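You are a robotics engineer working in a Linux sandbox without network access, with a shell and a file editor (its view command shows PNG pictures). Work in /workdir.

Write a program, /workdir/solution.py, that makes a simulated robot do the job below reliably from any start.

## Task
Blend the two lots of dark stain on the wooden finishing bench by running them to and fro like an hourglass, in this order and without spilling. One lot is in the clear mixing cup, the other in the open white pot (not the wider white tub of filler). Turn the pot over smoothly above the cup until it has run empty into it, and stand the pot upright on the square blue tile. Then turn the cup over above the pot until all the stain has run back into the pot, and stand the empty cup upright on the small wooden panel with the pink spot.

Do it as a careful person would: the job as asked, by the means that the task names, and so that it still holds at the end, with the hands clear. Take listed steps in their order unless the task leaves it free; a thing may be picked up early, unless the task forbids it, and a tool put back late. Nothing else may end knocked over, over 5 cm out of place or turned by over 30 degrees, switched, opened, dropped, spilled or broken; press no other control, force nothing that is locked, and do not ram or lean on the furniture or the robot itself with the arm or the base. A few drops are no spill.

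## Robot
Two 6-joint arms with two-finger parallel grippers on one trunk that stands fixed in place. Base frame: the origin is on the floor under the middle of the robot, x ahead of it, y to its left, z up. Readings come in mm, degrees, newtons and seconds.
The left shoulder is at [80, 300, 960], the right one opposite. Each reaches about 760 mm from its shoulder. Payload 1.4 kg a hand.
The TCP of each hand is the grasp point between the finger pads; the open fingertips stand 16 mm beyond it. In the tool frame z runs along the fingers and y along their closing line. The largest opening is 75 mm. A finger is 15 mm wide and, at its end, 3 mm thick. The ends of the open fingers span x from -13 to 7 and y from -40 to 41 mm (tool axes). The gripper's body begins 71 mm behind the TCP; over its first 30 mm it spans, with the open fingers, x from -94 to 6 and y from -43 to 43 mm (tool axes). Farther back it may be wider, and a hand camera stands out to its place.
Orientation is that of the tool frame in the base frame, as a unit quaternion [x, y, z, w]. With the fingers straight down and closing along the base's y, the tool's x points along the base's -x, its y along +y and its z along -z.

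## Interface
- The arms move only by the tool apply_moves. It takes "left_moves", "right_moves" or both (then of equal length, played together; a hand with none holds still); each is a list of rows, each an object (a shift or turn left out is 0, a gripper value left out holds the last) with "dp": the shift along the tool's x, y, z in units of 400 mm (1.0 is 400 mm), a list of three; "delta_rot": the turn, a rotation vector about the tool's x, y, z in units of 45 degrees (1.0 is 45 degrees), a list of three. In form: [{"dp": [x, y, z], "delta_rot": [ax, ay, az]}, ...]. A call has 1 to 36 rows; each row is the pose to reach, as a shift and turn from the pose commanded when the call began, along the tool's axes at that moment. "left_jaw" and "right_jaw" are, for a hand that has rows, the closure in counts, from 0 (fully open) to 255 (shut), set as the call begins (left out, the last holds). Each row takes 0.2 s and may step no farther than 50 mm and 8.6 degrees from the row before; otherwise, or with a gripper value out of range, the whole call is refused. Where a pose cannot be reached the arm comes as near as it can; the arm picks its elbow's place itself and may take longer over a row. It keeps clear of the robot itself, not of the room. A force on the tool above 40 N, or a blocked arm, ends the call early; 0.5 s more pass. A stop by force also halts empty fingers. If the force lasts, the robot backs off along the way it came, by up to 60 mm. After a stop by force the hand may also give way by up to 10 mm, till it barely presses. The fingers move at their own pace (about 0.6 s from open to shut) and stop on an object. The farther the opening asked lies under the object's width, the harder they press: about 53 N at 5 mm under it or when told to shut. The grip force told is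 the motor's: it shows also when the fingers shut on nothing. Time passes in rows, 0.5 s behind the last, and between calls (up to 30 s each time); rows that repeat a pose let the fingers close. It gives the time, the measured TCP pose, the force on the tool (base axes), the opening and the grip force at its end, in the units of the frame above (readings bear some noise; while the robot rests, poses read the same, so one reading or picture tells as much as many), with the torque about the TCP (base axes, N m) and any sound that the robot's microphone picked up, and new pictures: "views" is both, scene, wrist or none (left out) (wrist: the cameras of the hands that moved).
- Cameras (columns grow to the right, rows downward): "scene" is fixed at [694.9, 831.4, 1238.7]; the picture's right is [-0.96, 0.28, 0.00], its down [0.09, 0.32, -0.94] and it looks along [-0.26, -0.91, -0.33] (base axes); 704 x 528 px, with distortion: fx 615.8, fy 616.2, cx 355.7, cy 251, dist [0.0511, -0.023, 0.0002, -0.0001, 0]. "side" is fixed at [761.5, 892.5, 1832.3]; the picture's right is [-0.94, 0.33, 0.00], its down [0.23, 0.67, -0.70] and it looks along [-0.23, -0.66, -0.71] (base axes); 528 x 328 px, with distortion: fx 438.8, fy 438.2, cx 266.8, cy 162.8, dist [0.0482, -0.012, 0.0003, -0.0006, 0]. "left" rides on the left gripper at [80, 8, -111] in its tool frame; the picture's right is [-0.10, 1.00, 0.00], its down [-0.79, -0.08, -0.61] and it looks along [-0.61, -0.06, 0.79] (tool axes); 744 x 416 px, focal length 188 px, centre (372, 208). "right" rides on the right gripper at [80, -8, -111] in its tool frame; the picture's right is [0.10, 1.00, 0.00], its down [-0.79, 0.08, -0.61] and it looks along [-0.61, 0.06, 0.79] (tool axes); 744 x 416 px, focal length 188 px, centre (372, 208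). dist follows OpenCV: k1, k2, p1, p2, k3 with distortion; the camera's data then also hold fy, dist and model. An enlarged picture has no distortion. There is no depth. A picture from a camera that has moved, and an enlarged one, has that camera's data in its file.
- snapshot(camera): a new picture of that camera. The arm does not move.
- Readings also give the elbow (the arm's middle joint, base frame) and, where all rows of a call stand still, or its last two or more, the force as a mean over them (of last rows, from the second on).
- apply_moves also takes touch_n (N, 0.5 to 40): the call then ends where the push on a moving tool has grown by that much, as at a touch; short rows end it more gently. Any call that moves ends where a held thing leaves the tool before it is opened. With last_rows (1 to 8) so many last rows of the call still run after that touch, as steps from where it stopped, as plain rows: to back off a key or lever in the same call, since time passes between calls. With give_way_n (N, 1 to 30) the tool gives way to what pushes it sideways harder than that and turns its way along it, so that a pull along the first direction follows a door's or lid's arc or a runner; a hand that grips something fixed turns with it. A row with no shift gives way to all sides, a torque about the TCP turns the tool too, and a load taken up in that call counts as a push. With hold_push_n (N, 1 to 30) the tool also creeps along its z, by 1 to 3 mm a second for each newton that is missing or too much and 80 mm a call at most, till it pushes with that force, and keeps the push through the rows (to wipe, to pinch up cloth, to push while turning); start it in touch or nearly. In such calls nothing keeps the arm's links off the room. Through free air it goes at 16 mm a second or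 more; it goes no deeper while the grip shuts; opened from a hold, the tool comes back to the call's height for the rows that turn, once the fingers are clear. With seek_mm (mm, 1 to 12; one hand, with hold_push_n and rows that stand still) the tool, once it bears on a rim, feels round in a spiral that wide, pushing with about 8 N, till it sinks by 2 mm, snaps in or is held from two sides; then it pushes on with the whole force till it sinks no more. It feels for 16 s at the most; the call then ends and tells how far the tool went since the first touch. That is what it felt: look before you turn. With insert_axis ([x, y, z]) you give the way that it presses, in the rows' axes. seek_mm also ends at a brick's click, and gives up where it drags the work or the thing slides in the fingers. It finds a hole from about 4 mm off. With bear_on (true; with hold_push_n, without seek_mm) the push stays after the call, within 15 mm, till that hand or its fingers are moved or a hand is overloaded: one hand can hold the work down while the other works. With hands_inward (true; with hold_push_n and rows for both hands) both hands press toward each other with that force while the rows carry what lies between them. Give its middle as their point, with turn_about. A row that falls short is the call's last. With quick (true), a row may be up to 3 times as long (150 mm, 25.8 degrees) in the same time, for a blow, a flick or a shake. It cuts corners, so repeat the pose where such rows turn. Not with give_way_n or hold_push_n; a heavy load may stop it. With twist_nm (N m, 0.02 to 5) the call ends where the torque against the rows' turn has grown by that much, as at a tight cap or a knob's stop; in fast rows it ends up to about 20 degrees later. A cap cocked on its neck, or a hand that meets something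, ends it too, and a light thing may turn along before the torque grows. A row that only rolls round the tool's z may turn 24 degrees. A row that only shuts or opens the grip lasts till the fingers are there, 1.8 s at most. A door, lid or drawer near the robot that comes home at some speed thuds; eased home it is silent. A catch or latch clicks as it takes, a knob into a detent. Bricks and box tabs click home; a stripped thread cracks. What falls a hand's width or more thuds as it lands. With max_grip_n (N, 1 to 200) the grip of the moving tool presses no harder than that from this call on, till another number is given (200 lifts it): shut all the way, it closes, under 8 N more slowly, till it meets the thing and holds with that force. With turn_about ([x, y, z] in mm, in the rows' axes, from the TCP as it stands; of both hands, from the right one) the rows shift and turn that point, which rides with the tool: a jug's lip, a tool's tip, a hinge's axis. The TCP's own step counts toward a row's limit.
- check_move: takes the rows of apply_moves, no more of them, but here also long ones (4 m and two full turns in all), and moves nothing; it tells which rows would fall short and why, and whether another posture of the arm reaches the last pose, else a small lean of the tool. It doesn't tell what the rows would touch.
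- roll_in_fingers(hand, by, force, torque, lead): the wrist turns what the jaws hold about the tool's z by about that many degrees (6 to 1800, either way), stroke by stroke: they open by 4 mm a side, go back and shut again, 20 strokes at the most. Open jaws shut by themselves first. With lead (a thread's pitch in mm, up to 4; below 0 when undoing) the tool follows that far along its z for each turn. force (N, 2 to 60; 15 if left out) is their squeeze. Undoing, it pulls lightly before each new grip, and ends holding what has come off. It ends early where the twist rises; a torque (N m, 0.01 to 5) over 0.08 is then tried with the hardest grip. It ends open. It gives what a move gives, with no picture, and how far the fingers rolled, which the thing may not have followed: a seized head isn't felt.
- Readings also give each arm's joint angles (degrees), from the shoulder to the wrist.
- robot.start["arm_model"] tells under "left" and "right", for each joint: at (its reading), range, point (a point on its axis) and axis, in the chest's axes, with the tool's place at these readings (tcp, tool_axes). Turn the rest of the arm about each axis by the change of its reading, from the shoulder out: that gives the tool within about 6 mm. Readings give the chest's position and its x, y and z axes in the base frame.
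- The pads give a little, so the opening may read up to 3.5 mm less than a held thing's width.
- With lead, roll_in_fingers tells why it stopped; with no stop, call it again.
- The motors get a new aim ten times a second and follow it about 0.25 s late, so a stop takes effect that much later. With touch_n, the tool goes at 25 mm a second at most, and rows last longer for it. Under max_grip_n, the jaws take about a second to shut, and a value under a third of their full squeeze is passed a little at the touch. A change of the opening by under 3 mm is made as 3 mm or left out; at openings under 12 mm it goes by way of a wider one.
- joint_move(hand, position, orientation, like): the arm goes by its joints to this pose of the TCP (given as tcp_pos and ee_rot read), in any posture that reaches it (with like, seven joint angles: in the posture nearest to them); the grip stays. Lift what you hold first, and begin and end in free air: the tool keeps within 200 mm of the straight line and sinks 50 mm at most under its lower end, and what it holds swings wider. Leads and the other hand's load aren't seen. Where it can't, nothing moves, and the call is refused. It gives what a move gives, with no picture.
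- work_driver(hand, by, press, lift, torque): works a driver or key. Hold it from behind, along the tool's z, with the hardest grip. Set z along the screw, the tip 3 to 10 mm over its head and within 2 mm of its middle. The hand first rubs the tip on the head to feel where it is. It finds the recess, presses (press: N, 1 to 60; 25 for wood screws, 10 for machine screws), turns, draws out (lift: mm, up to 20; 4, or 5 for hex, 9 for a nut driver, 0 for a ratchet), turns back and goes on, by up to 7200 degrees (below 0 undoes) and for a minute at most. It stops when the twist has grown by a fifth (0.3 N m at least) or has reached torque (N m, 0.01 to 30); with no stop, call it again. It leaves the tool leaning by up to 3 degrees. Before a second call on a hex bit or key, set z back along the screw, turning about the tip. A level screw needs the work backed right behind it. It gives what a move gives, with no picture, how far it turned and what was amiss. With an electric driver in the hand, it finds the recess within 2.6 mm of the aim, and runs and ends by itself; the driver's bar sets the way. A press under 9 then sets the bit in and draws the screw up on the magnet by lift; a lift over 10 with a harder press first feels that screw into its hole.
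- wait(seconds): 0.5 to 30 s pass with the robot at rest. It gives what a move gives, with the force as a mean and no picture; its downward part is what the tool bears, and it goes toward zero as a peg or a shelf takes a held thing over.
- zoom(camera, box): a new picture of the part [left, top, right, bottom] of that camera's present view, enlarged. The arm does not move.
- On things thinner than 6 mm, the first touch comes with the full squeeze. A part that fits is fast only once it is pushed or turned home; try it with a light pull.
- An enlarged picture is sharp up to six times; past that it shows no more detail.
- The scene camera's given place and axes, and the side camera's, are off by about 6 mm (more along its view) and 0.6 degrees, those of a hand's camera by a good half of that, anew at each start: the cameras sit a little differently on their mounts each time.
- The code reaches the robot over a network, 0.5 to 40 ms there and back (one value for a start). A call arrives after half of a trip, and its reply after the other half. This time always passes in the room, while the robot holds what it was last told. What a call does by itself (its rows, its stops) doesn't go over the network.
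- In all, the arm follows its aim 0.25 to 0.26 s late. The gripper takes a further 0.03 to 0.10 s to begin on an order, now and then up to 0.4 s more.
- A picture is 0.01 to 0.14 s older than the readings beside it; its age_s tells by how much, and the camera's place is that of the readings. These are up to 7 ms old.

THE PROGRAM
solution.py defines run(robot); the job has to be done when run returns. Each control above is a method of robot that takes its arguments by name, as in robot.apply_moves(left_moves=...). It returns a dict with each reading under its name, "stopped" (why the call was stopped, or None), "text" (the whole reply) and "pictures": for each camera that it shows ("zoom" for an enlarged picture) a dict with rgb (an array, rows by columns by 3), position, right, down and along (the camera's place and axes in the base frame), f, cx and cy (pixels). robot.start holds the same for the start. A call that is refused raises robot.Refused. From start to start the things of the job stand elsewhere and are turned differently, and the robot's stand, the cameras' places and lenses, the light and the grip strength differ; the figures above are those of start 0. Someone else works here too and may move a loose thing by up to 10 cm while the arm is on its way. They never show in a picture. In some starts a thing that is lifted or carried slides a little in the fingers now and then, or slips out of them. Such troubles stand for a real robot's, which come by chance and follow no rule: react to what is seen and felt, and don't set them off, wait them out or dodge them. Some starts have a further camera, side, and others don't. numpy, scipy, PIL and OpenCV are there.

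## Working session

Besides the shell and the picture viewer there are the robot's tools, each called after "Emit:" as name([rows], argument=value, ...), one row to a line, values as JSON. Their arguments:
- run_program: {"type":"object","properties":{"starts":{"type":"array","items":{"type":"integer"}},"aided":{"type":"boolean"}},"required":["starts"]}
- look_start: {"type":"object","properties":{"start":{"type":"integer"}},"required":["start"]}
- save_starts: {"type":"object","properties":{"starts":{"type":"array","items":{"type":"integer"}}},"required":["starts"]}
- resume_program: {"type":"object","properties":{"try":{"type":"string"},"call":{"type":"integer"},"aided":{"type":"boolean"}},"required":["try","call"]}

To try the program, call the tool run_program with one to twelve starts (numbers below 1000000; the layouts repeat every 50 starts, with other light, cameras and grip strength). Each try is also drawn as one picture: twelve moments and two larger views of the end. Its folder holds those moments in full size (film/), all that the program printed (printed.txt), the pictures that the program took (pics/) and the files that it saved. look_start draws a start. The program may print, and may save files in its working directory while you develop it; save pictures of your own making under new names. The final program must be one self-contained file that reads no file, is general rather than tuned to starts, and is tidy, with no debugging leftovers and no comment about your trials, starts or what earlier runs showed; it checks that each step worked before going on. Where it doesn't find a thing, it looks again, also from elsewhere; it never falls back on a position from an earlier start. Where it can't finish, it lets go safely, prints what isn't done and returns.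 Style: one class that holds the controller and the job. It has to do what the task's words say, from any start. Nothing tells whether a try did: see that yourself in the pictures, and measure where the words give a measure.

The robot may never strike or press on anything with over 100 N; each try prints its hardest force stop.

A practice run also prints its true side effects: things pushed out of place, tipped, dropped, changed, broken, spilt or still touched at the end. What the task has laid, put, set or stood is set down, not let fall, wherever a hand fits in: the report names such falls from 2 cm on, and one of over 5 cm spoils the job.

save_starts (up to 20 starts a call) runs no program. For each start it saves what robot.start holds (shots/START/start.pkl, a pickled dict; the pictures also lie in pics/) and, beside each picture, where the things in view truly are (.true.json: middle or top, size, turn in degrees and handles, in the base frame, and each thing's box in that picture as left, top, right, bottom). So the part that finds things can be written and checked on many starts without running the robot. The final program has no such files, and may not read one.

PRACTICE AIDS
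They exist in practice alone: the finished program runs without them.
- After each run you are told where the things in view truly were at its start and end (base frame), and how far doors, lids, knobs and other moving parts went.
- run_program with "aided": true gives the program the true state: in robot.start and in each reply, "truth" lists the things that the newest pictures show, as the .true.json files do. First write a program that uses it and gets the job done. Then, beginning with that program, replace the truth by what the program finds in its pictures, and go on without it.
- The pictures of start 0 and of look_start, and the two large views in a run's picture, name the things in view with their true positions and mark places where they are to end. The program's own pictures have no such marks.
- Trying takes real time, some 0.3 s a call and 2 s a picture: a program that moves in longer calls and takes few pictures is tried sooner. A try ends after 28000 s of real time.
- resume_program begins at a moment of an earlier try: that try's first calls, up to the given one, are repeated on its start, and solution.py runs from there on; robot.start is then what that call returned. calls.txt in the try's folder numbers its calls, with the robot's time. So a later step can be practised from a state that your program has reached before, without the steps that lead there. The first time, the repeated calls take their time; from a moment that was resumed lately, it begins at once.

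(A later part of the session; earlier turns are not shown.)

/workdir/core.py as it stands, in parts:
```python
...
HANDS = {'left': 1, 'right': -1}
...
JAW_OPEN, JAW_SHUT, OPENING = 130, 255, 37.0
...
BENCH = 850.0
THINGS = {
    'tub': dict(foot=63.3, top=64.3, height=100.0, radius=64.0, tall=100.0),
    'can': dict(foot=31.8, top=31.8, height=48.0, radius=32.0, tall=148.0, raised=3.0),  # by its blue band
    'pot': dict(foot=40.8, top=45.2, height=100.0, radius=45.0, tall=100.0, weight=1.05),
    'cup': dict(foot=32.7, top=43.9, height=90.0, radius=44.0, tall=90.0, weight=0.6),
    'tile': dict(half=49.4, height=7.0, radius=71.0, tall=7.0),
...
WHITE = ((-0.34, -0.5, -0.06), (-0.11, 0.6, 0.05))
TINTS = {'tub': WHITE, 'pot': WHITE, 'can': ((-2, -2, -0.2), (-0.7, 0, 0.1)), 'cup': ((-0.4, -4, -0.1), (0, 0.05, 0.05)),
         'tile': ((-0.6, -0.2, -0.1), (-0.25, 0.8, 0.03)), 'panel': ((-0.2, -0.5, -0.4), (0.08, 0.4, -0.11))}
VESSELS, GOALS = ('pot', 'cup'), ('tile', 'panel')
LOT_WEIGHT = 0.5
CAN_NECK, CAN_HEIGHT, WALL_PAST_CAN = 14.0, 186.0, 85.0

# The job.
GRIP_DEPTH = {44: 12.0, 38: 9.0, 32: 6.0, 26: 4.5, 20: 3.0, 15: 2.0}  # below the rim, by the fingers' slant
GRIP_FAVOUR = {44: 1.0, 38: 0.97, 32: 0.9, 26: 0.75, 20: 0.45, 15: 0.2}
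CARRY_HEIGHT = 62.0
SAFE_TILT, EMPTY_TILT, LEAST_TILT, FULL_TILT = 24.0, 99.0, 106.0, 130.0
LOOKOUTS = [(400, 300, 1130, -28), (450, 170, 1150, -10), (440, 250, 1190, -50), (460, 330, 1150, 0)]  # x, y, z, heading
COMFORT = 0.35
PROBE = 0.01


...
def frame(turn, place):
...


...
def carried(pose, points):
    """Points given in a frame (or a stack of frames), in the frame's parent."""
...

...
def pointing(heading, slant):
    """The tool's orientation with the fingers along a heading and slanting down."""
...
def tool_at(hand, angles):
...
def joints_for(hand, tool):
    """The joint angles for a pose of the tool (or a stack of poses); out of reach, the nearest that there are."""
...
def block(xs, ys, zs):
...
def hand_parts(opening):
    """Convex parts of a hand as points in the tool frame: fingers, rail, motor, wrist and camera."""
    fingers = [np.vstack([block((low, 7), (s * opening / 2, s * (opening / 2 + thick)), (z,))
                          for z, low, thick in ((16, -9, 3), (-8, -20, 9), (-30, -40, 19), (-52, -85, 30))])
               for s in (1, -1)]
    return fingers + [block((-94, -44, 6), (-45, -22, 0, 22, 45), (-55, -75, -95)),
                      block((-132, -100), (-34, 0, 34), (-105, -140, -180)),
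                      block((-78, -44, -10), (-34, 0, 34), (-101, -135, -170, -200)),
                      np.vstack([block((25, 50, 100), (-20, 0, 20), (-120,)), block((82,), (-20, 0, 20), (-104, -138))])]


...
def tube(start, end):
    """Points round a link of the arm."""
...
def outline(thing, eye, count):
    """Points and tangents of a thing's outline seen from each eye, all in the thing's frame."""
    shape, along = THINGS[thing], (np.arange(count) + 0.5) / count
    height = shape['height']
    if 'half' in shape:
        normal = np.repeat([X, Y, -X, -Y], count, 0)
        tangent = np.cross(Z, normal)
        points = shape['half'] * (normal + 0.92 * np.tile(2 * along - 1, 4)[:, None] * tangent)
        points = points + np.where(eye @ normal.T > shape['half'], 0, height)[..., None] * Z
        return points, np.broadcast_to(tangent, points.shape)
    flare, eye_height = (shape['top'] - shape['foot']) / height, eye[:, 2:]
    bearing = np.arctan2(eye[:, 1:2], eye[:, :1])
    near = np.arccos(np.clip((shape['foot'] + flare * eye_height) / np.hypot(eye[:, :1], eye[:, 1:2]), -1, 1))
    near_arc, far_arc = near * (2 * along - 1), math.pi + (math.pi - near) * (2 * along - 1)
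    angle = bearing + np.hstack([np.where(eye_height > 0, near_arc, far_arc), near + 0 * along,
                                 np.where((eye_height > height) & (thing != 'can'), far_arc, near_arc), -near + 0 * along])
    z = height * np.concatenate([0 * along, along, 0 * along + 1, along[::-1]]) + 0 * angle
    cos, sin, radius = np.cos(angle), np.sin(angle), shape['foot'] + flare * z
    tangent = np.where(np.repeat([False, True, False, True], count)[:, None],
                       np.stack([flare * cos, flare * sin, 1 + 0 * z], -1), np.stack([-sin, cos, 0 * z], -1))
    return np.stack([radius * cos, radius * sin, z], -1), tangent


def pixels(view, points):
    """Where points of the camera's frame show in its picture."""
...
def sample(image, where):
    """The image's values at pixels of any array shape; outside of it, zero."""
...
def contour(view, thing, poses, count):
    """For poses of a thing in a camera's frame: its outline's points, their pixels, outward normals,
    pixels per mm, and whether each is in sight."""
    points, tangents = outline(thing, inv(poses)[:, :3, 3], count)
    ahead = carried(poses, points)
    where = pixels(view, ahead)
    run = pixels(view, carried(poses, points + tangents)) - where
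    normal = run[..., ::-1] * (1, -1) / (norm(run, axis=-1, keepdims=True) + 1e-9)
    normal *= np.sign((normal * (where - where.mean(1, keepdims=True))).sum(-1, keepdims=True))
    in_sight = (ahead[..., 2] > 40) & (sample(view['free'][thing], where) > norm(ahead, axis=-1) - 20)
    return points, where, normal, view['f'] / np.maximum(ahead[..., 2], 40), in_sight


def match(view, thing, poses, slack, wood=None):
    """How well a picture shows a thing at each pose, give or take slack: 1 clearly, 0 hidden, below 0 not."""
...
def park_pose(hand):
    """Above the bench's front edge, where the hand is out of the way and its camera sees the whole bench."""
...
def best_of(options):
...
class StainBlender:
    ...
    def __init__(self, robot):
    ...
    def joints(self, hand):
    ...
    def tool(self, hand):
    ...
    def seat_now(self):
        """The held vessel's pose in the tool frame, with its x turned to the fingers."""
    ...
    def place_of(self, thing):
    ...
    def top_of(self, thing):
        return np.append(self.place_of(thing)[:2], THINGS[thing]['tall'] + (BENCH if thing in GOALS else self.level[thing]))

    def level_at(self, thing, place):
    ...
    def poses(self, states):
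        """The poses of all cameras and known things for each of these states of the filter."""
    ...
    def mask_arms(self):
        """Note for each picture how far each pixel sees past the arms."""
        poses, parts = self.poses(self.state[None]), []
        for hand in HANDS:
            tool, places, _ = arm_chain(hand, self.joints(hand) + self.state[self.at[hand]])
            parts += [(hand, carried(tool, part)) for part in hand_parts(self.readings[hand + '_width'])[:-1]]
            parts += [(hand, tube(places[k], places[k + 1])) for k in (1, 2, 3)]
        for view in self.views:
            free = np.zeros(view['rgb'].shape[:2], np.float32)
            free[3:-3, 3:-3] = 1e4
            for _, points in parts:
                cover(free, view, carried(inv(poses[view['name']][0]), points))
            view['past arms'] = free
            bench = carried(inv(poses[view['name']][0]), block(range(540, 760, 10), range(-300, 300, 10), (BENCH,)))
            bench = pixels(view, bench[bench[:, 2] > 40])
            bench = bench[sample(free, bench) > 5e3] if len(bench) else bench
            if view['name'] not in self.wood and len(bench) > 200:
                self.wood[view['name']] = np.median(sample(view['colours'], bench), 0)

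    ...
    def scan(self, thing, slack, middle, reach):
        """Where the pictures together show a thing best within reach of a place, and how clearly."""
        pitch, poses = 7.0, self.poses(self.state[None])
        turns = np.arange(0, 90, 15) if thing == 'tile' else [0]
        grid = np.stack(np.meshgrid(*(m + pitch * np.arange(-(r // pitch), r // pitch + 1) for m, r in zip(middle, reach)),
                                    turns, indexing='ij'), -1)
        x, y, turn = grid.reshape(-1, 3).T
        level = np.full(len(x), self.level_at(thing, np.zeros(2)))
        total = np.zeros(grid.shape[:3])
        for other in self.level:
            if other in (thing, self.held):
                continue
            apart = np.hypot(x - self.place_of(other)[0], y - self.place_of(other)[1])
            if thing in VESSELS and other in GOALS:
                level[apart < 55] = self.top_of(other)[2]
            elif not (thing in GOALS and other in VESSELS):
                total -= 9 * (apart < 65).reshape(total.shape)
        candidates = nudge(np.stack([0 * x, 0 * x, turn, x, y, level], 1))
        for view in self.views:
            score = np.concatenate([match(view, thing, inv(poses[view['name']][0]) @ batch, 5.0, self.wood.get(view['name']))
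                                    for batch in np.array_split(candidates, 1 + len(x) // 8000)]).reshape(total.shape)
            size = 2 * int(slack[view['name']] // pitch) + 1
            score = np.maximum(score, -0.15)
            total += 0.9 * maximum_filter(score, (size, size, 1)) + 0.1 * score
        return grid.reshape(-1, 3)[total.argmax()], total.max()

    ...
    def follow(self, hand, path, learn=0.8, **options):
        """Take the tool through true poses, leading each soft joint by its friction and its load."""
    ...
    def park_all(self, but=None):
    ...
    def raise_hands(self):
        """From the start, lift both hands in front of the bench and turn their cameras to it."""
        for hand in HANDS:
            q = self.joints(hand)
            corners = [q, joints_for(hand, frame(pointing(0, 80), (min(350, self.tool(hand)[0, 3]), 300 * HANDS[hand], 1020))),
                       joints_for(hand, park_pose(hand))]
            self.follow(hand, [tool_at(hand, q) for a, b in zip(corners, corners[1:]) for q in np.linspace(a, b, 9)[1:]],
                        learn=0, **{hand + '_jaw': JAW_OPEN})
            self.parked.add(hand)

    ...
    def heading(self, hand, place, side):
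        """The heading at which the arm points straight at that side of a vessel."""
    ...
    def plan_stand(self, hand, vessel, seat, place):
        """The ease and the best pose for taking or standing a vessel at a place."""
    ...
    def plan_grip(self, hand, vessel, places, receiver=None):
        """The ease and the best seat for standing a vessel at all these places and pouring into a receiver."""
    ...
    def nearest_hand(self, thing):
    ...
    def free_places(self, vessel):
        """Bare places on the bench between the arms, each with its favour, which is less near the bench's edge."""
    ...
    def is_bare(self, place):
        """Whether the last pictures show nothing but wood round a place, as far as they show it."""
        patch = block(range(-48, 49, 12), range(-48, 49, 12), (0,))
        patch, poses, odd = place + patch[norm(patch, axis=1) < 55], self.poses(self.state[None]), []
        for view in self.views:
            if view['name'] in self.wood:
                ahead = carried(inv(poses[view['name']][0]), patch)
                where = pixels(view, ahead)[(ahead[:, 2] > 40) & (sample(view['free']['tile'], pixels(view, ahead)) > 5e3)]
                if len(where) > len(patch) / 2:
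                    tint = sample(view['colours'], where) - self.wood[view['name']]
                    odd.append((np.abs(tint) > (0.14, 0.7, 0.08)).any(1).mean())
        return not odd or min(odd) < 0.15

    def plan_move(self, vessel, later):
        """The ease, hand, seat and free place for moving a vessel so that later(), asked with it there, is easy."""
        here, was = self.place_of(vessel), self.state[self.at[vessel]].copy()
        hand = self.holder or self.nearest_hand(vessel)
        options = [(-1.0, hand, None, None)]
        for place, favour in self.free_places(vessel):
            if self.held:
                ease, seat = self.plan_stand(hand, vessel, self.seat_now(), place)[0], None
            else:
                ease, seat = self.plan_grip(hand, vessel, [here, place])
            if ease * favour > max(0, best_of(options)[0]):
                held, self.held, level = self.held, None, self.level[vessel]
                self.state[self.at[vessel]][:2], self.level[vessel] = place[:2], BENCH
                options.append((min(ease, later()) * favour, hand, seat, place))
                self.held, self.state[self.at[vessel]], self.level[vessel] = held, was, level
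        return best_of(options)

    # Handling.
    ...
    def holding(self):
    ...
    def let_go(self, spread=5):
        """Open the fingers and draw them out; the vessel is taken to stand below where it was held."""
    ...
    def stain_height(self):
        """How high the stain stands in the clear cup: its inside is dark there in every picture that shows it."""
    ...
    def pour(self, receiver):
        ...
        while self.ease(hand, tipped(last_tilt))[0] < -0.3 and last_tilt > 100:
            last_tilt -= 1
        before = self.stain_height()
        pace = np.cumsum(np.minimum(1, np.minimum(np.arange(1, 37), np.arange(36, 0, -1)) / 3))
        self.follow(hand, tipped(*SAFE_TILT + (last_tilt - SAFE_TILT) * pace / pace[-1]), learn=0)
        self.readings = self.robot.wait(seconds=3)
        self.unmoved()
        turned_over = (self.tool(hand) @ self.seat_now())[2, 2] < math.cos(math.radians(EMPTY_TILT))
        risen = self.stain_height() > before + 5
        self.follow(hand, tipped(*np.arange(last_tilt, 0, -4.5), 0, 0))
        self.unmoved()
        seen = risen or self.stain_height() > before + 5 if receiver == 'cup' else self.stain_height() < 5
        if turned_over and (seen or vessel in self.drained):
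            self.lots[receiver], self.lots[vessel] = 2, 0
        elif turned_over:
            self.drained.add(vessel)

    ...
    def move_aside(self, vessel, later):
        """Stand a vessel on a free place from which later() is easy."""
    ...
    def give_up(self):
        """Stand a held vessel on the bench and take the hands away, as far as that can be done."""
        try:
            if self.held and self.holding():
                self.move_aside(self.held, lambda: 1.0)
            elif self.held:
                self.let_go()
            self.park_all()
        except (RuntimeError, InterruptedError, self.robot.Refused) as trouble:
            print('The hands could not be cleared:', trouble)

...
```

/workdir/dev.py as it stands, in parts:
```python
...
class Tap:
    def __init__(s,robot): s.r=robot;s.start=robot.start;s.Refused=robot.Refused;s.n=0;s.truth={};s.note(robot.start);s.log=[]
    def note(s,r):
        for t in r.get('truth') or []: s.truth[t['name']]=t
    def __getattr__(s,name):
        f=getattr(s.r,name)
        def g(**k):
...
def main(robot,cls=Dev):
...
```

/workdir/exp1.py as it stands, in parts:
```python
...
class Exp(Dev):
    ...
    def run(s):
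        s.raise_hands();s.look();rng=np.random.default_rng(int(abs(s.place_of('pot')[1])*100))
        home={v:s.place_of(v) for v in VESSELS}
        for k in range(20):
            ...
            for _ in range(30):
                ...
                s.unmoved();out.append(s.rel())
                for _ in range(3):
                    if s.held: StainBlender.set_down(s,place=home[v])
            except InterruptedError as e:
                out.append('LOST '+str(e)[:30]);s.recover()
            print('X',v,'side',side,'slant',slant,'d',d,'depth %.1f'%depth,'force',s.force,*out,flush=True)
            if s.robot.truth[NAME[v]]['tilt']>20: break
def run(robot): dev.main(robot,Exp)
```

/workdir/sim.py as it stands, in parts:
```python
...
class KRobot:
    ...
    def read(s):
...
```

```bash
cd /workdir && python3 - <<'E'
s=open('core.py').read()
def rep(a,b,n=1):
    global s
    assert s.count(a)==n,(s.count(a),a)
    s=s.replace(a,b)
rep('''        risen = self.stain_height() > before + 5
''','''        during = self.stain_height()
''')
rep('''        seen = risen or self.stain_height() > before + 5 if receiver == 'cup' else self.stain_height() < 5
        if turned_over and (seen or vessel in self.drained):
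''','''        after = self.stain_height()
        confirmed = after < 5 if vessel == 'cup' else max(during, after) > before + 5
        if turned_over and (confirmed or vessel in self.drained):
''')
rep('''        here, was = self.place_of(vessel), self.state[self.at[vessel]].copy()
        hand = self.holder or self.nearest_hand(vessel)
        options = [(-1.0, hand, None, None)]
        for place, favour in self.free_places(vessel):
            if self.held:
                ease, seat = self.plan_stand(hand, vessel, self.seat_now(), place)[0], None
            else:
                ease, seat = self.plan_grip(hand, vessel, [here, place])
            if ease * favour > max(0, best_of(options)[0]):
                held, self.held, level = self.held, None, self.level[vessel]
                self.state[self.at[vessel]][:2], self.level[vessel] = place[:2], BENCH
                options.append((min(ease, later()) * favour, hand, seat, place))
                self.held, self.state[self.at[vessel]], self.level[vessel] = held, was, level
        return best_of(options)
''','''        hand, held, entry = self.holder or self.nearest_hand(vessel), self.held, self.state[self.at[vessel]]
        stood = np.append(entry[:2], self.level[vessel])
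        best = (-1.0, hand, None, None)
        for place, favour in self.free_places(vessel) + ([(stood, 0.5)] if held else []):
            if held:
                ease, seat = self.plan_stand(hand, vessel, self.seat_now(), place)[0], None
            else:
                ease, seat = self.plan_grip(hand, vessel, [stood, place])
            if ease * favour > max(0, best[0]):
                self.held, entry[:2], self.level[vessel] = None, place[:2], place[2]
                best = best_of([best, (min(ease, later()) * favour, hand, seat, place)])
                self.held, entry[:2], self.level[vessel] = held, stood[:2], stood[2]
        return best
''')
rep('''            if self.held and self.holding():
                self.move_aside(self.held, lambda: 1.0)
            elif self.held:
                self.let_go()
            self.park_all()
''','''            for _ in range(3):
                if self.held and self.holding():
                    self.move_aside(self.held, lambda: 1.0)
                elif self.held:
                    self.let_go()
            self.park_all()
''')
rep('''            parts += [(hand, carried(tool, part)) for part in hand_parts(self.readings[hand + '_width'])[:-1]]
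            parts += [(hand, tube(places[k], places[k + 1])) for k in (1, 2, 3)]
''','''            parts += [carried(tool, part) for part in hand_parts(self.readings[hand + '_width'])[:-1]]
            parts += [tube(places[k], places[k + 1]) for k in (1, 2, 3)]
''')
rep("for _, points in parts:","for points in parts:")
# long lines
rep('''TINTS = {'tub': WHITE, 'pot': WHITE, 'can': ((-2, -2, -0.2), (-0.7, 0, 0.1)), 'cup': ((-0.4, -4, -0.1), (0, 0.05, 0.05)),
         'tile': ((-0.6, -0.2, -0.1), (-0.25, 0.8, 0.03)), 'panel': ((-0.2, -0.5, -0.4), (0.08, 0.4, -0.11))}
''','''TINTS = {
    'tub': WHITE,
    'can': ((-2, -2, -0.2), (-0.7, 0, 0.1)),
    'pot': WHITE,
    'cup': ((-0.4, -4, -0.1), (0, 0.05, 0.05)),
    'tile': ((-0.6, -0.2, -0.1), (-0.25, 0.8, 0.03)),
    'panel': ((-0.2, -0.5, -0.4), (0.08, 0.4, -0.11)),
}
''')
rep('''LOOKOUTS = [(400, 300, 1130, -28), (450, 170, 1150, -10), (440, 250, 1190, -50), (460, 330, 1150, 0)]  # x, y, z, heading
COMFORT = 0.35
PROBE = 0.01
''','''COMFORT = 0.35  # below this ease, a vessel is first stood on a handier place
# Where the left hand's camera looks from (the right one's is the mirror image): x, y, z and heading.
LOOKOUTS = [(400, 300, 1130, -28), (450, 170, 1150, -10), (440, 250, 1190, -50), (460, 330, 1150, 0)]
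PROBE = 0.01  # the step by which the filter takes its derivatives
''')
rep('''    return fingers + [block((-94, -44, 6), (-45, -22, 0, 22, 45), (-55, -75, -95)),
                      block((-132, -100), (-34, 0, 34), (-105, -140, -180)),
                      block((-78, -44, -10), (-34, 0, 34), (-101, -135, -170, -200)),
                      np.vstack([block((25, 50, 100), (-20, 0, 20), (-120,)), block((82,), (-20, 0, 20), (-104, -138))])]
''','''    rail = block((-94, -44, 6), (-45, -22, 0, 22, 45), (-55, -75, -95))
    motor = block((-132, -100), (-34, 0, 34), (-105, -140, -180))
    wrist = block((-78, -44, -10), (-34, 0, 34), (-101, -135, -170, -200))
    camera = np.vstack([block((25, 50, 100), (-20, 0, 20), (-120,)), block((82,), (-20, 0, 20), (-104, -138))])
    return fingers + [rail, motor, wrist, camera]
''')
rep('''    angle = bearing + np.hstack([np.where(eye_height > 0, near_arc, far_arc), near + 0 * along,
                                 np.where((eye_height > height) & (thing != 'can'), far_arc, near_arc), -near + 0 * along])
''','''    foot_arc = np.where(eye_height > 0, near_arc, far_arc)
    top_arc = np.where((eye_height > height) & (thing != 'can'), far_arc, near_arc)
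    angle = bearing + np.hstack([foot_arc, near + 0 * along, top_arc, -near + 0 * along])
''')
rep('''        return np.append(self.place_of(thing)[:2], THINGS[thing]['tall'] + (BENCH if thing in GOALS else self.level[thing]))
''','''        foot = BENCH if thing in GOALS else self.level[thing]
        return np.append(self.place_of(thing)[:2], foot + THINGS[thing]['tall'])
''')
rep('''        grid = np.stack(np.meshgrid(*(m + pitch * np.arange(-(r // pitch), r // pitch + 1) for m, r in zip(middle, reach)),
                                    turns, indexing='ij'), -1)
''','''        xs, ys = (m + pitch * np.arange(-(r // pitch), r // pitch + 1) for m, r in zip(middle, reach))
        grid = np.stack(np.meshgrid(xs, ys, turns, indexing='ij'), -1)
''')
rep('''            score = np.concatenate([match(view, thing, inv(poses[view['name']][0]) @ batch, 5.0, self.wood.get(view['name']))
                                    for batch in np.array_split(candidates, 1 + len(x) // 8000)]).reshape(total.shape)
            size = 2 * int(slack[view['name']] // pitch) + 1
            score = np.maximum(score, -0.15)
''','''            batches = np.array_split(inv(poses[view['name']][0]) @ candidates, 1 + len(x) // 8000)
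            score = np.concatenate([match(view, thing, batch, 5.0, self.wood.get(view['name'])) for batch in batches])
            score = np.maximum(score, -0.15).reshape(total.shape)
            size = 2 * int(slack[view['name']] // pitch) + 1
''')
rep('''            q = self.joints(hand)
            corners = [q, joints_for(hand, frame(pointing(0, 80), (min(350, self.tool(hand)[0, 3]), 300 * HANDS[hand], 1020))),
                       joints_for(hand, park_pose(hand))]
            self.follow(hand, [tool_at(hand, q) for a, b in zip(corners, corners[1:]) for q in np.linspace(a, b, 9)[1:]],
                        learn=0, **{hand + '_jaw': JAW_OPEN})
''','''            raised = frame(pointing(0, 80), (min(350, self.tool(hand)[0, 3]), 300 * HANDS[hand], 1020))
            corners = [self.joints(hand), joints_for(hand, raised), joints_for(hand, park_pose(hand))]
            path = [tool_at(hand, q) for a, b in zip(corners, corners[1:]) for q in np.linspace(a, b, 9)[1:]]
            self.follow(hand, path, learn=0, **{hand + '_jaw': JAW_OPEN})
''')
rep('''                where = pixels(view, ahead)[(ahead[:, 2] > 40) & (sample(view['free']['tile'], pixels(view, ahead)) > 5e3)]
''','''                where = pixels(view, ahead)
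                where = where[(ahead[:, 2] > 40) & (sample(view['free']['tile'], where) > 5e3)]
''')
open('core.py','w').write(s)
E
awk 'length>120{print FILENAME": "FNR": "length}' core.py; python3 -m pyflakes core.py 2>/dev/null; OMP_NUM_THREADS=1 python3 sim.py 2 29 28 3
cat > solution.py <<'E'
import sys; sys.path.insert(0,'/workdir')
import dev
def run(robot): dev.main(robot)
E
python3 - <<'E'
s=open('/workdir/dev.py').read()
s=s.replace("    nl=0\n","    nl=0\n    def __init__(s,robot):\n        super().__init__(robot)\n        if os.path.exists('/workdir/NOSIDE'): s.cameras.remove('side')\n")
open('/workdir/dev.py','w').write(s)
E
touch NOSIDE; cp core.py core_v4.py
```

```text
2 18s/229s L:pot-1/26(0.8) >599,20(1.0) L:cup-1/15(0.7) >679,-60(0.4) R:pot+1/26(1.0) pour110(0.7) >tile(1.0) R:cup-1/26(0.5) pour126(1.0) >599,80(1.0) L:cup-1/44(1.0) >panel(1.0) 
29 20s/232s L:cup+1/15(0.3) >610,140(0.7) L:cup-1/32(0.9) >610,-100(0.7) R:pot+1/26(0.8) pour114(0.6) >tile(0.9) R:cup+1/26(1.0) pour122(0.9) >610,0(1.0) L:cup+1/38(1.0) >panel(1.0) 
28 13s/175s L:cup-1/26(0.8) >589,-180(0.5) R:pot+1/26(1.0) pour114(0.8) >tile(0.6) R:cup-1/26(1.0) pour114(0.8) >panel(0.3) 
3 1s/163s R:pot-1/26(1.0) pour114(0.8) >tile(1.0) R:cup+1/32(1.0) pour114(0.8) >555,0(1.0) L:cup+1/44(1.0) >panel(1.0) 
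```

Emit:
run_program(starts=[29,9,30,32,33,34,36,37,38,39,48,49], aided=true)

```text
start 29: the program ran to its end; ended at 298 s after 249 calls; force stops 0; side effects: none; picture: runs/028_start29/film.png
truly, at the start (base frame, mm): stain pot middle [612.0, 14.0, 900.0], turned 164.0 degrees; mixing cup middle [747.0, 20.0, 895.0], turned -154.0 degrees; wall tile middle [581.0, -220.0, 853.0], turned 93.0 degrees; filled panel middle [671.0, 264.0, 859.0], turned 0.0 degrees; spray can middle [610.0, -330.0, 933.0], turned 90.0 degrees; spray can button middle [610.0, -330.0, 1027.0], slid to -0.0 (shut 0.0, open 4.0); filler tub middle [647.0, 450.0, 900.0], turned -90.0 degrees; sanding drawer middle [694.0, -140.0, 663.0], slid to 0.0 (shut 0.0, open 360.0); painted slat middle [807.0, 410.0, 860.0], turned -90.0 degrees; mixer speed dial middle [710.0, 605.0, 905.0], turned to 0.0 degrees (shut 0.0, open 160.0)
truly, at the end (base frame, mm): stain pot middle [586.0, -217.0, 907.0], turned 91.0 degrees; mixing cup middle [674.0, 266.0, 913.0], turned -52.0 degrees; wall tile middle [581.0, -220.0, 853.0], turned 93.0 degrees; filled panel middle [671.0, 264.0, 859.0], turned -1.0 degrees; spray can button middle [610.0, -330.0, 1027.0], slid to -0.0 (shut 0.0, open 4.0); spray can middle [610.0, -330.0, 933.0], turned 90.0 degrees; hood fan switch middle [575.0, -480.0, 1378.0], turned to -0.0 degrees (shut 0.0, open 50.0); filler tub middle [647.0, 450.0, 900.0], turned -90.0 degrees
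truly, parts that move: spray can button slides from 0 (shut) to 4 (open) mm: -0 at the start, -0 to -0 on the way, -0 at the end; sanding drawer slides from 0 (shut) to 360 (open) mm: 0 at the start, 0 to 0 on the way, 0 at the end; mixer speed dial turns from 0 (shut) to 160 (open) degrees: 0 at the start, 0 to 0 on the way, 0 at the end; hood fan switch turns from 0 (shut) to 50 (open) degrees: -0 at the start, -0 to -0 on the way, -0 at the end
The stain is blended; the pot stands on the tile and the cup on the panel.

start 9: the program ran to its end; ended at 243 s after 209 calls; force stops 0; side effects: none; picture: runs/028_start9/film.png
truly, at the start (base frame, mm): stain pot middle [677.0, -22.0, 900.0], turned 162.0 degrees; mixing cup middle [578.0, 105.0, 895.0], turned -22.0 degrees; wall tile middle [631.0, -206.0, 853.0], turned 129.0 degrees; filled panel middle [682.0, 290.0, 859.0], turned -90.0 degrees; spray can middle [610.0, -330.0, 933.0], turned 90.0 degrees; spray can button middle [610.0, -330.0, 1028.0], slid to -0.0 (shut 0.0, open 4.0); filler tub middle [642.0, 450.0, 900.0], turned -90.0 degrees; sanding drawer middle [694.0, -140.0, 663.0], slid to 0.0 (shut 0.0, open 360.0); painted slat middle [802.0, 410.0, 860.0], turned -90.0 degrees; mixer speed dial middle [710.0, 605.0, 905.0], turned to 0.0 degrees (shut 0.0, open 160.0)
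truly, at the end (base frame, mm): stain pot middle [632.0, -196.0, 907.0], turned 121.0 degrees; mixing cup middle [691.0, 291.0, 913.0], turned -16.0 degrees; wall tile middle [631.0, -206.0, 853.0], turned 129.0 degrees; filled panel middle [682.0, 290.0, 859.0], turned -90.0 degrees; spray can button middle [610.0, -330.0, 1028.0], slid to -0.0 (shut 0.0, open 4.0); spray can middle [610.0, -330.0, 933.0], turned 90.0 degrees; hood fan switch middle [575.0, -480.0, 1378.0], turned to -0.0 degrees (shut 0.0, open 50.0); filler tub middle [642.0, 450.0, 900.0], turned -90.0 degrees
truly, parts that move: spray can button slides from 0 (shut) to 4 (open) mm: -0 at the start, -0 to -0 on the way, -0 at the end; sanding drawer slides from 0 (shut) to 360 (open) mm: 0 at the start, 0 to 0 on the way, 0 at the end; mixer speed dial turns from 0 (shut) to 160 (open) degrees: 0 at the start, 0 to 0 on the way, 0 at the end; hood fan switch turns from 0 (shut) to 50 (open) degrees: -0 at the start, -0 to -0 on the way, -0 at the end
The stain is blended; the pot stands on the tile and the cup on the panel.

start 30: the program ran to its end; ended at 229 s after 195 calls; force stops 0; side effects: none; picture: runs/028_start30/film.png
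truly, at the start (base frame, mm): stain pot middle [666.0, -55.0, 900.0], turned -93.0 degrees; mixing cup middle [573.0, 82.0, 895.0], turned -124.0 degrees; wall tile middle [563.0, -235.0, 853.0], turned 180.0 degrees; filled panel middle [609.0, 240.0, 859.0], turned -90.0 degrees; filler tub middle [569.0, 400.0, 900.0], turned -90.0 degrees; spray can middle [610.0, -380.0, 933.0], turned 90.0 degrees; spray can button middle [610.0, -380.0, 1027.0], slid to -0.0 (shut 0.0, open 4.0); painted slat middle [729.0, 360.0, 860.0], turned -90.0 degrees; sanding drawer middle [694.0, -190.0, 663.0], slid to 0.0 (shut 0.0, open 360.0); mixer speed dial middle [710.0, 555.0, 905.0], turned to 0.0 degrees (shut 0.0, open 160.0); wax tin middle [789.0, 140.0, 864.0], turned -90.0 degrees; painted slat middle [819.0, 360.0, 860.0], turned -90.0 degrees; primer dish middle [809.0, -160.0, 873.0], turned -180.0 degrees
truly, at the end (base frame, mm): stain pot middle [566.0, -235.0, 907.0], turned -111.0 degrees; mixing cup middle [611.0, 240.0, 913.0], turned -122.0 degrees; wall tile middle [563.0, -235.0, 853.0], turned 180.0 degrees; filled panel middle [609.0, 240.0, 859.0], turned -90.0 degrees; spray can button middle [610.0, -380.0, 1027.0], slid to -0.0 (shut 0.0, open 4.0); spray can middle [610.0, -380.0, 933.0], turned 90.0 degrees; filler tub middle [569.0, 400.0, 900.0], turned -90.0 degrees; hood fan switch middle [575.0, -530.0, 1378.0], turned to -0.0 degrees (shut 0.0, open 50.0); painted slat middle [729.0, 360.0, 860.0], turned -90.0 degrees
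truly, parts that move: spray can button slides from 0 (shut) to 4 (open) mm: -0 at the start, -0 to -0 on the way, -0 at the end; sanding drawer slides from 0 (shut) to 360 (open) mm: 0 at the start, 0 to 0 on the way, 0 at the end; mixer speed dial turns from 0 (shut) to 160 (open) degrees: 0 at the start, 0 to 0 on the way, 0 at the end; hood fan switch turns from 0 (shut) to 50 (open) degrees: -0 at the start, -0 to -0 on the way, -0 at the end
The stain is blended; the pot stands on the tile and the cup on the panel.

start 32: the program ran to its end; ended at 286 s after 238 calls; force stops 0; side effects: none; picture: runs/028_start32/film.png
truly, at the start (base frame, mm): stain pot middle [577.0, -35.0, 900.0], turned 75.0 degrees; mixing cup middle [517.0, 131.0, 895.0], turned 175.0 degrees; wall tile middle [575.0, -207.0, 853.0], turned 94.0 degrees; filled panel middle [566.0, 290.0, 859.0], turned -90.0 degrees; spray can middle [560.0, -330.0, 933.0], turned 90.0 degrees; filler tub middle [526.0, 450.0, 900.0], turned -90.0 degrees; spray can button middle [560.0, -330.0, 1027.0], slid to -0.0 (shut 0.0, open 4.0); painted slat middle [686.0, 410.0, 860.0], turned -90.0 degrees; wax tin middle [746.0, 190.0, 864.0], turned -90.0 degrees; sanding drawer middle [644.0, -140.0, 663.0], slid to 0.0 (shut 0.0, open 360.0); painted slat middle [776.0, 410.0, 860.0], turned -90.0 degrees; mixer speed dial middle [660.0, 605.0, 905.0], turned to 0.0 degrees (shut 0.0, open 160.0); primer dish middle [766.0, -110.0, 873.0], turned -180.0 degrees; oil dish middle [766.0, 50.0, 873.0], turned -180.0 degrees
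truly, at the end (base frame, mm): stain pot middle [576.0, -210.0, 907.0], turned 60.0 degrees; mixing cup middle [568.0, 291.0, 913.0], turned -140.0 degrees; wall tile middle [575.0, -207.0, 853.0], turned 94.0 degrees; filled panel middle [566.0, 290.0, 859.0], turned -90.0 degrees; spray can button middle [560.0, -330.0, 1027.0], slid to -0.0 (shut 0.0, open 4.0); spray can middle [560.0, -330.0, 933.0], turned 90.0 degrees; filler tub middle [526.0, 450.0, 900.0], turned -90.0 degrees; hood fan switch middle [525.0, -480.0, 1378.0], turned to -0.0 degrees (shut 0.0, open 50.0); painted slat middle [686.0, 410.0, 860.0], turned -90.0 degrees; wax tin middle [746.0, 190.0, 864.0], turned -90.0 degrees
truly, parts that move: spray can button slides from 0 (shut) to 4 (open) mm: -0 at the start, -0 to -0 on the way, -0 at the end; sanding drawer slides from 0 (shut) to 360 (open) mm: 0 at the start, 0 to 0 on the way, 0 at the end; mixer speed dial turns from 0 (shut) to 160 (open) degrees: 0 at the start, 0 to 0 on the way, 0 at the end; hood fan switch turns from 0 (shut) to 50 (open) degrees: -0 at the start, -0 to -0 on the way, -0 at the end
The stain is blended; the pot stands on the tile and the cup on the panel.

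start 33: the program ran to its end; ended at 235 s after 201 calls; force stops 0; side effects: none; picture: runs/028_start33/film.png
truly, at the start (base frame, mm): stain pot middle [577.0, -70.0, 900.0], turned -108.0 degrees; mixing cup middle [551.0, 103.0, 895.0], turned -165.0 degrees; wall tile middle [594.0, -237.0, 853.0], turned 132.0 degrees; filled panel middle [560.0, 229.0, 859.0], turned -1.0 degrees; spray can middle [560.0, -380.0, 933.0], turned 90.0 degrees; filler tub middle [588.0, 400.0, 900.0], turned -90.0 degrees; spray can button middle [560.0, -380.0, 1027.0], slid to -0.0 (shut 0.0, open 4.0); sanding drawer middle [644.0, -190.0, 663.0], slid to 0.0 (shut 0.0, open 360.0); painted slat middle [748.0, 360.0, 860.0], turned -90.0 degrees; mixer speed dial middle [660.0, 555.0, 905.0], turned to 0.0 degrees (shut 0.0, open 160.0); wax tin middle [808.0, 140.0, 864.0], turned -90.0 degrees; painted slat middle [838.0, 360.0, 860.0], turned -90.0 degrees
truly, at the end (base frame, mm): stain pot middle [596.0, -234.0, 907.0], turned -157.0 degrees; mixing cup middle [564.0, 227.0, 913.0], turned -174.0 degrees; wall tile middle [594.0, -237.0, 853.0], turned 132.0 degrees; filled panel middle [560.0, 229.0, 859.0], turned -1.0 degrees; spray can button middle [560.0, -380.0, 1027.0], slid to -0.0 (shut 0.0, open 4.0); spray can middle [560.0, -380.0, 933.0], turned 90.0 degrees; filler tub middle [588.0, 400.0, 900.0], turned -90.0 degrees; hood fan switch middle [525.0, -530.0, 1378.0], turned to -0.0 degrees (shut 0.0, open 50.0); mixer speed dial middle [660.0, 555.0, 905.0], turned to 0.0 degrees (shut 0.0, open 160.0)
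truly, parts that move: spray can button slides from 0 (shut) to 4 (open) mm: -0 at the start, -0 to -0 on the way, -0 at the end; sanding drawer slides from 0 (shut) to 360 (open) mm: 0 at the start, 0 to 0 on the way, 0 at the end; mixer speed dial turns from 0 (shut) to 160 (open) degrees: 0 at the start, 0 to 0 on the way, 0 at the end; hood fan switch turns from 0 (shut) to 50 (open) degrees: -0 at the start, -0 to -0 on the way, -0 at the end
The stain is blended; the pot stands on the tile and the cup on the panel.

start 34: the program ran to its end; ended at 218 s after 189 calls; force stops 0; side effects: none; picture: runs/028_start34/film.png
truly, at the start (base frame, mm): stain pot middle [593.0, 12.0, 900.0], turned -24.0 degrees; mixing cup middle [571.0, 144.0, 895.0], turned 85.0 degrees; wall tile middle [575.0, -155.0, 853.0], turned -130.0 degrees; filled panel middle [569.0, 280.0, 859.0], turned -11.0 degrees; spray can middle [560.0, -330.0, 933.0], turned 90.0 degrees; spray can button middle [560.0, -330.0, 1027.0], slid to -0.0 (shut 0.0, open 4.0); filler tub middle [590.0, 450.0, 900.0], turned -90.0 degrees; sanding drawer middle [644.0, -140.0, 663.0], slid to 0.0 (shut 0.0, open 360.0); painted slat middle [750.0, 410.0, 860.0], turned -90.0 degrees; mixer speed dial middle [660.0, 605.0, 905.0], turned to 0.0 degrees (shut 0.0, open 160.0); wax tin middle [810.0, 190.0, 864.0], turned -90.0 degrees
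truly, at the end (base frame, mm): stain pot middle [578.0, -152.0, 907.0], turned -33.0 degrees; mixing cup middle [572.0, 281.0, 913.0], turned 122.0 degrees; wall tile middle [575.0, -155.0, 853.0], turned -130.0 degrees; filled panel middle [569.0, 280.0, 859.0], turned -11.0 degrees; spray can button middle [560.0, -330.0, 1027.0], slid to -0.0 (shut 0.0, open 4.0); spray can middle [560.0, -330.0, 933.0], turned 90.0 degrees; hood fan switch middle [525.0, -480.0, 1378.0], turned to -0.0 degrees (shut 0.0, open 50.0); filler tub middle [590.0, 450.0, 900.0], turned -90.0 degrees
truly, parts that move: spray can button slides from 0 (shut) to 4 (open) mm: -0 at the start, -0 to -0 on the way, -0 at the end; sanding drawer slides from 0 (shut) to 360 (open) mm: 0 at the start, 0 to 0 on the way, 0 at the end; mixer speed dial turns from 0 (shut) to 160 (open) degrees: 0 at the start, 0 to 0 on the way, 0 at the end; hood fan switch turns from 0 (shut) to 50 (open) degrees: -0 at the start, -0 to -0 on the way, -0 at the end
The stain is blended; the pot stands on the tile and the cup on the panel.

start 36: the program ran to its end; ended at 296 s after 257 calls; force stops 0; side effects: none; picture: runs/028_start36/film.png
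truly, at the start (base frame, mm): stain pot middle [685.0, 35.0, 900.0], turned 85.0 degrees; mixing cup middle [646.0, 173.0, 895.0], turned 169.0 degrees; wall tile middle [578.0, -158.0, 853.0], turned 40.0 degrees; filled panel middle [585.0, 320.0, 859.0], turned -174.0 degrees; spray can middle [610.0, -280.0, 933.0], turned 90.0 degrees; spray can button middle [610.0, -280.0, 1027.0], slid to -0.0 (shut 0.0, open 4.0); filler tub middle [575.0, 500.0, 900.0], turned -90.0 degrees; painted slat middle [735.0, 460.0, 860.0], turned -90.0 degrees; wax tin middle [795.0, 240.0, 864.0], turned -90.0 degrees; sanding drawer middle [694.0, -90.0, 663.0], slid to 0.0 (shut 0.0, open 360.0)
truly, at the end (base frame, mm): stain pot middle [580.0, -154.0, 907.0], turned 77.0 degrees; mixing cup middle [588.0, 322.0, 913.0], turned -138.0 degrees; wall tile middle [578.0, -158.0, 853.0], turned 40.0 degrees; filled panel middle [585.0, 320.0, 859.0], turned -174.0 degrees; spray can button middle [610.0, -280.0, 1027.0], slid to -0.0 (shut 0.0, open 4.0); spray can middle [610.0, -280.0, 933.0], turned 90.0 degrees; hood fan switch middle [575.0, -430.0, 1378.0], turned to -0.0 degrees (shut 0.0, open 50.0); filler tub middle [575.0, 500.0, 900.0], turned -90.0 degrees
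truly, parts that move: spray can button slides from 0 (shut) to 4 (open) mm: -0 at the start, -0 to -0 on the way, -0 at the end; sanding drawer slides from 0 (shut) to 360 (open) mm: 0 at the start, 0 to 0 on the way, 0 at the end; hood fan switch turns from 0 (shut) to 50 (open) degrees: -0 at the start, -0 to -0 on the way, -0 at the end; mixer speed dial turns from 0 (shut) to 160 (open) degrees: 0 at the start, 0 to 0 on the way, 0 at the end
The stain is blended; the pot stands on the tile and the cup on the panel.

start 37: the program ran to its end; ended at 281 s after 240 calls; force stops 0; side effects: none; picture: runs/028_start37/film.png
truly, at the start (base frame, mm): stain pot middle [590.0, 85.0, 900.0], turned -13.0 degrees; mixing cup middle [630.0, 203.0, 895.0], turned -180.0 degrees; wall tile middle [526.0, -154.0, 853.0], turned -74.0 degrees; filled panel middle [600.0, 343.0, 859.0], turned -90.0 degrees; spray can middle [560.0, -330.0, 933.0], turned 90.0 degrees; spray can button middle [560.0, -330.0, 1027.0], slid to -0.0 (shut 0.0, open 4.0); filler tub middle [560.0, 503.0, 900.0], turned -90.0 degrees; painted slat middle [720.0, 463.0, 860.0], turned -90.0 degrees; sanding drawer middle [644.0, -140.0, 663.0], slid to 0.0 (shut 0.0, open 360.0); wax tin middle [780.0, 243.0, 864.0], turned -90.0 degrees; mixer speed dial middle [660.0, 605.0, 905.0], turned to 0.0 degrees (shut 0.0, open 160.0); painted slat middle [810.0, 463.0, 860.0], turned -90.0 degrees; oil dish middle [800.0, 103.0, 873.0], turned -180.0 degrees; paint brush middle [840.0, -290.0, 858.0], turned 0.0 degrees
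truly, at the end (base frame, mm): stain pot middle [530.0, -155.0, 907.0], turned -26.0 degrees; mixing cup middle [600.0, 340.0, 913.0], turned -131.0 degrees; wall tile middle [526.0, -154.0, 853.0], turned -74.0 degrees; filled panel middle [600.0, 343.0, 859.0], turned -90.0 degrees; spray can button middle [560.0, -330.0, 1027.0], slid to -0.0 (shut 0.0, open 4.0); spray can middle [560.0, -330.0, 933.0], turned 90.0 degrees; hood fan switch middle [525.0, -480.0, 1378.0], turned to -0.0 degrees (shut 0.0, open 50.0); filler tub middle [560.0, 503.0, 900.0], turned -90.0 degrees; painted slat middle [720.0, 463.0, 860.0], turned -90.0 degrees
truly, parts that move: spray can button slides from 0 (shut) to 4 (open) mm: -0 at the start, -0 to -0 on the way, -0 at the end; sanding drawer slides from 0 (shut) to 360 (open) mm: 0 at the start, 0 to 0 on the way, 0 at the end; mixer speed dial turns from 0 (shut) to 160 (open) degrees: 0 at the start, 0 to 0 on the way, 0 at the end; hood fan switch turns from 0 (shut) to 50 (open) degrees: -0 at the start, -0 to -0 on the way, -0 at the end
The stain is blended; the pot stands on the tile and the cup on the panel.

start 38: the program ran to its end; ended at 275 s after 241 calls; force stops 0; side effects: none; picture: runs/028_start38/film.png
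truly, at the start (base frame, mm): stain pot middle [673.0, 45.0, 900.0], turned -95.0 degrees; mixing cup middle [540.0, 155.0, 895.0], turned -60.0 degrees; wall tile middle [627.0, -125.0, 853.0], turned -158.0 degrees; filled panel middle [556.0, 298.0, 859.0], turned -10.0 degrees; spray can middle [560.0, -330.0, 933.0], turned 90.0 degrees; spray can button middle [560.0, -330.0, 1027.0], slid to -0.0 (shut 0.0, open 4.0); filler tub middle [560.0, 485.0, 900.0], turned -90.0 degrees; painted slat middle [720.0, 445.0, 860.0], turned -90.0 degrees; sanding drawer middle [644.0, -140.0, 663.0], slid to 0.0 (shut 0.0, open 360.0); wax tin middle [780.0, 225.0, 864.0], turned -90.0 degrees; mixer speed dial middle [660.0, 605.0, 905.0], turned to 0.0 degrees (shut 0.0, open 160.0); painted slat middle [810.0, 445.0, 860.0], turned -90.0 degrees; paint brush middle [840.0, -290.0, 858.0], turned 0.0 degrees
truly, at the end (base frame, mm): stain pot middle [629.0, -125.0, 907.0], turned -116.0 degrees; mixing cup middle [561.0, 300.0, 913.0], turned -36.0 degrees; wall tile middle [627.0, -125.0, 853.0], turned -158.0 degrees; filled panel middle [556.0, 298.0, 859.0], turned -11.0 degrees; spray can button middle [560.0, -330.0, 1027.0], slid to -0.0 (shut 0.0, open 4.0); spray can middle [560.0, -330.0, 933.0], turned 90.0 degrees; hood fan switch middle [525.0, -480.0, 1378.0], turned to -0.0 degrees (shut 0.0, open 50.0); filler tub middle [560.0, 485.0, 900.0], turned -90.0 degrees; painted slat middle [720.0, 445.0, 860.0], turned -90.0 degrees
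truly, parts that move: spray can button slides from 0 (shut) to 4 (open) mm: -0 at the start, -0 to -0 on the way, -0 at the end; sanding drawer slides from 0 (shut) to 360 (open) mm: 0 at the start, 0 to 0 on the way, 0 at the end; mixer speed dial turns from 0 (shut) to 160 (open) degrees: 0 at the start, 0 to 0 on the way, 0 at the end; hood fan switch turns from 0 (shut) to 50 (open) degrees: -0 at the start, -0 to -0 on the way, -0 at the end
The stain is blended; the pot stands on the tile and the cup on the panel.

start 39: the program ran to its end; ended at 253 s after 197 calls; force stops 0; side effects: none; picture: runs/028_start39/film.png
truly, at the start (base frame, mm): stain pot middle [554.0, -33.0, 900.0], turned 91.0 degrees; mixing cup middle [645.0, 74.0, 895.0], turned 83.0 degrees; wall tile middle [573.0, -205.0, 853.0], turned 5.0 degrees; filled panel middle [571.0, 223.0, 859.0], turned -12.0 degrees; spray can middle [560.0, -330.0, 933.0], turned 90.0 degrees; filler tub middle [560.0, 397.0, 900.0], turned -90.0 degrees; spray can button middle [560.0, -330.0, 1028.0], slid to -0.0 (shut 0.0, open 4.0); painted slat middle [720.0, 357.0, 860.0], turned -90.0 degrees; sanding drawer middle [644.0, -140.0, 663.0], slid to 0.0 (shut 0.0, open 360.0); mixer speed dial middle [660.0, 605.0, 905.0], turned to 0.0 degrees (shut 0.0, open 160.0); wax tin middle [780.0, 137.0, 864.0], turned -90.0 degrees; painted slat middle [810.0, 357.0, 860.0], turned -90.0 degrees; primer dish middle [800.0, -163.0, 873.0], turned -180.0 degrees
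truly, at the end (base frame, mm): stain pot middle [579.0, -204.0, 907.0], turned 57.0 degrees; mixing cup middle [571.0, 228.0, 913.0], turned 124.0 degrees; wall tile middle [573.0, -205.0, 853.0], turned 5.0 degrees; filled panel middle [571.0, 223.0, 859.0], turned -12.0 degrees; spray can button middle [560.0, -330.0, 1028.0], slid to -0.0 (shut 0.0, open 4.0); spray can middle [560.0, -330.0, 933.0], turned 90.0 degrees; filler tub middle [560.0, 397.0, 900.0], turned -90.0 degrees; hood fan switch middle [525.0, -480.0, 1378.0], turned to -0.0 degrees (shut 0.0, open 50.0); painted slat middle [720.0, 357.0, 860.0], turned -90.0 degrees
truly, parts that move: spray can button slides from 0 (shut) to 4 (open) mm: -0 at the start, -0 to -0 on the way, -0 at the end; sanding drawer slides from 0 (shut) to 360 (open) mm: 0 at the start, 0 to 0 on the way, 0 at the end; mixer speed dial turns from 0 (shut) to 160 (open) degrees: 0 at the start, 0 to 0 on the way, 0 at the end; hood fan switch turns from 0 (shut) to 50 (open) degrees: -0 at the start, -0 to -0 on the way, -0 at the end
The stain is blended; the pot stands on the tile and the cup on the panel.

start 48: the program ran to its end; ended at 299 s after 249 calls; force stops 0; side effects: none; picture: runs/028_start48/film.png
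truly, at the start (base frame, mm): stain pot middle [621.0, -87.0, 900.0], turned -94.0 degrees; mixing cup middle [718.0, 103.0, 895.0], turned -2.0 degrees; wall tile middle [660.0, -227.0, 853.0], turned -130.0 degrees; filled panel middle [650.0, 267.0, 859.0], turned -90.0 degrees; spray can middle [610.0, -380.0, 933.0], turned 90.0 degrees; filler tub middle [610.0, 427.0, 900.0], turned -90.0 degrees; spray can button middle [610.0, -380.0, 1027.0], slid to -0.0 (shut 0.0, open 4.0); painted slat middle [770.0, 387.0, 860.0], turned -90.0 degrees; sanding drawer middle [694.0, -190.0, 663.0], slid to 0.0 (shut 0.0, open 360.0); mixer speed dial middle [710.0, 555.0, 905.0], turned to 0.0 degrees (shut 0.0, open 160.0)
truly, at the end (base frame, mm): stain pot middle [664.0, -225.0, 907.0], turned -92.0 degrees; mixing cup middle [649.0, 267.0, 913.0], turned -9.0 degrees; wall tile middle [660.0, -227.0, 853.0], turned -130.0 degrees; filled panel middle [650.0, 267.0, 859.0], turned -90.0 degrees; spray can button middle [610.0, -380.0, 1027.0], slid to -0.0 (shut 0.0, open 4.0); spray can middle [610.0, -380.0, 933.0], turned 90.0 degrees; filler tub middle [610.0, 427.0, 900.0], turned -90.0 degrees; hood fan switch middle [575.0, -530.0, 1378.0], turned to -0.0 degrees (shut 0.0, open 50.0)
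truly, parts that move: spray can button slides from 0 (shut) to 4 (open) mm: -0 at the start, -0 to -0 on the way, -0 at the end; sanding drawer slides from 0 (shut) to 360 (open) mm: 0 at the start, 0 to 0 on the way, 0 at the end; mixer speed dial turns from 0 (shut) to 160 (open) degrees: 0 at the start, 0 to 0 on the way, 0 at the end; hood fan switch turns from 0 (shut) to 50 (open) degrees: -0 at the start, -0 to -0 on the way, -0 at the end
The stain is blended; the pot stands on the tile and the cup on the panel.

start 49: the program ran to its end; ended at 232 s after 189 calls; force stops 0; side effects: none; picture: runs/028_start49/film.png
truly, at the start (base frame, mm): stain pot middle [605.0, -110.0, 900.0], turned -20.0 degrees; mixing cup middle [618.0, 58.0, 895.0], turned -55.0 degrees; wall tile middle [600.0, -236.0, 853.0], turned -180.0 degrees; filled panel middle [600.0, 234.0, 859.0], turned -90.0 degrees; spray can middle [560.0, -330.0, 933.0], turned 90.0 degrees; filler tub middle [560.0, 394.0, 900.0], turned -90.0 degrees; spray can button middle [560.0, -330.0, 1027.0], slid to -0.0 (shut 0.0, open 4.0); painted slat middle [720.0, 354.0, 860.0], turned -90.0 degrees; sanding drawer middle [644.0, -140.0, 663.0], slid to 0.0 (shut 0.0, open 360.0); mixer speed dial middle [660.0, 605.0, 905.0], turned to 0.0 degrees (shut 0.0, open 160.0); painted slat middle [810.0, 354.0, 860.0], turned -90.0 degrees; wax tin middle [780.0, 134.0, 864.0], turned -90.0 degrees; primer dish middle [800.0, -166.0, 873.0], turned -180.0 degrees; paint brush middle [840.0, -290.0, 858.0], turned 0.0 degrees
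truly, at the end (base frame, mm): stain pot middle [606.0, -236.0, 907.0], turned -21.0 degrees; mixing cup middle [605.0, 236.0, 913.0], turned -21.0 degrees; wall tile middle [600.0, -236.0, 853.0], turned 180.0 degrees; filled panel middle [600.0, 234.0, 859.0], turned -90.0 degrees; spray can button middle [560.0, -330.0, 1027.0], slid to -0.0 (shut 0.0, open 4.0); spray can middle [560.0, -330.0, 933.0], turned 90.0 degrees; filler tub middle [560.0, 394.0, 900.0], turned -90.0 degrees; hood fan switch middle [525.0, -480.0, 1378.0], turned to -0.0 degrees (shut 0.0, open 50.0); painted slat middle [720.0, 354.0, 860.0], turned -90.0 degrees
truly, parts that move: spray can button slides from 0 (shut) to 4 (open) mm: -0 at the start, -0 to -0 on the way, -0 at the end; sanding drawer slides from 0 (shut) to 360 (open) mm: 0 at the start, 0 to 0 on the way, 0 at the end; mixer speed dial turns from 0 (shut) to 160 (open) degrees: 0 at the start, 0 to 0 on the way, 0 at the end; hood fan switch turns from 0 (shut) to 50 (open) degrees: -0 at the start, -0 to -0 on the way, -0 at the end
The stain is blended; the pot stands on the tile and the cup on the panel.
```

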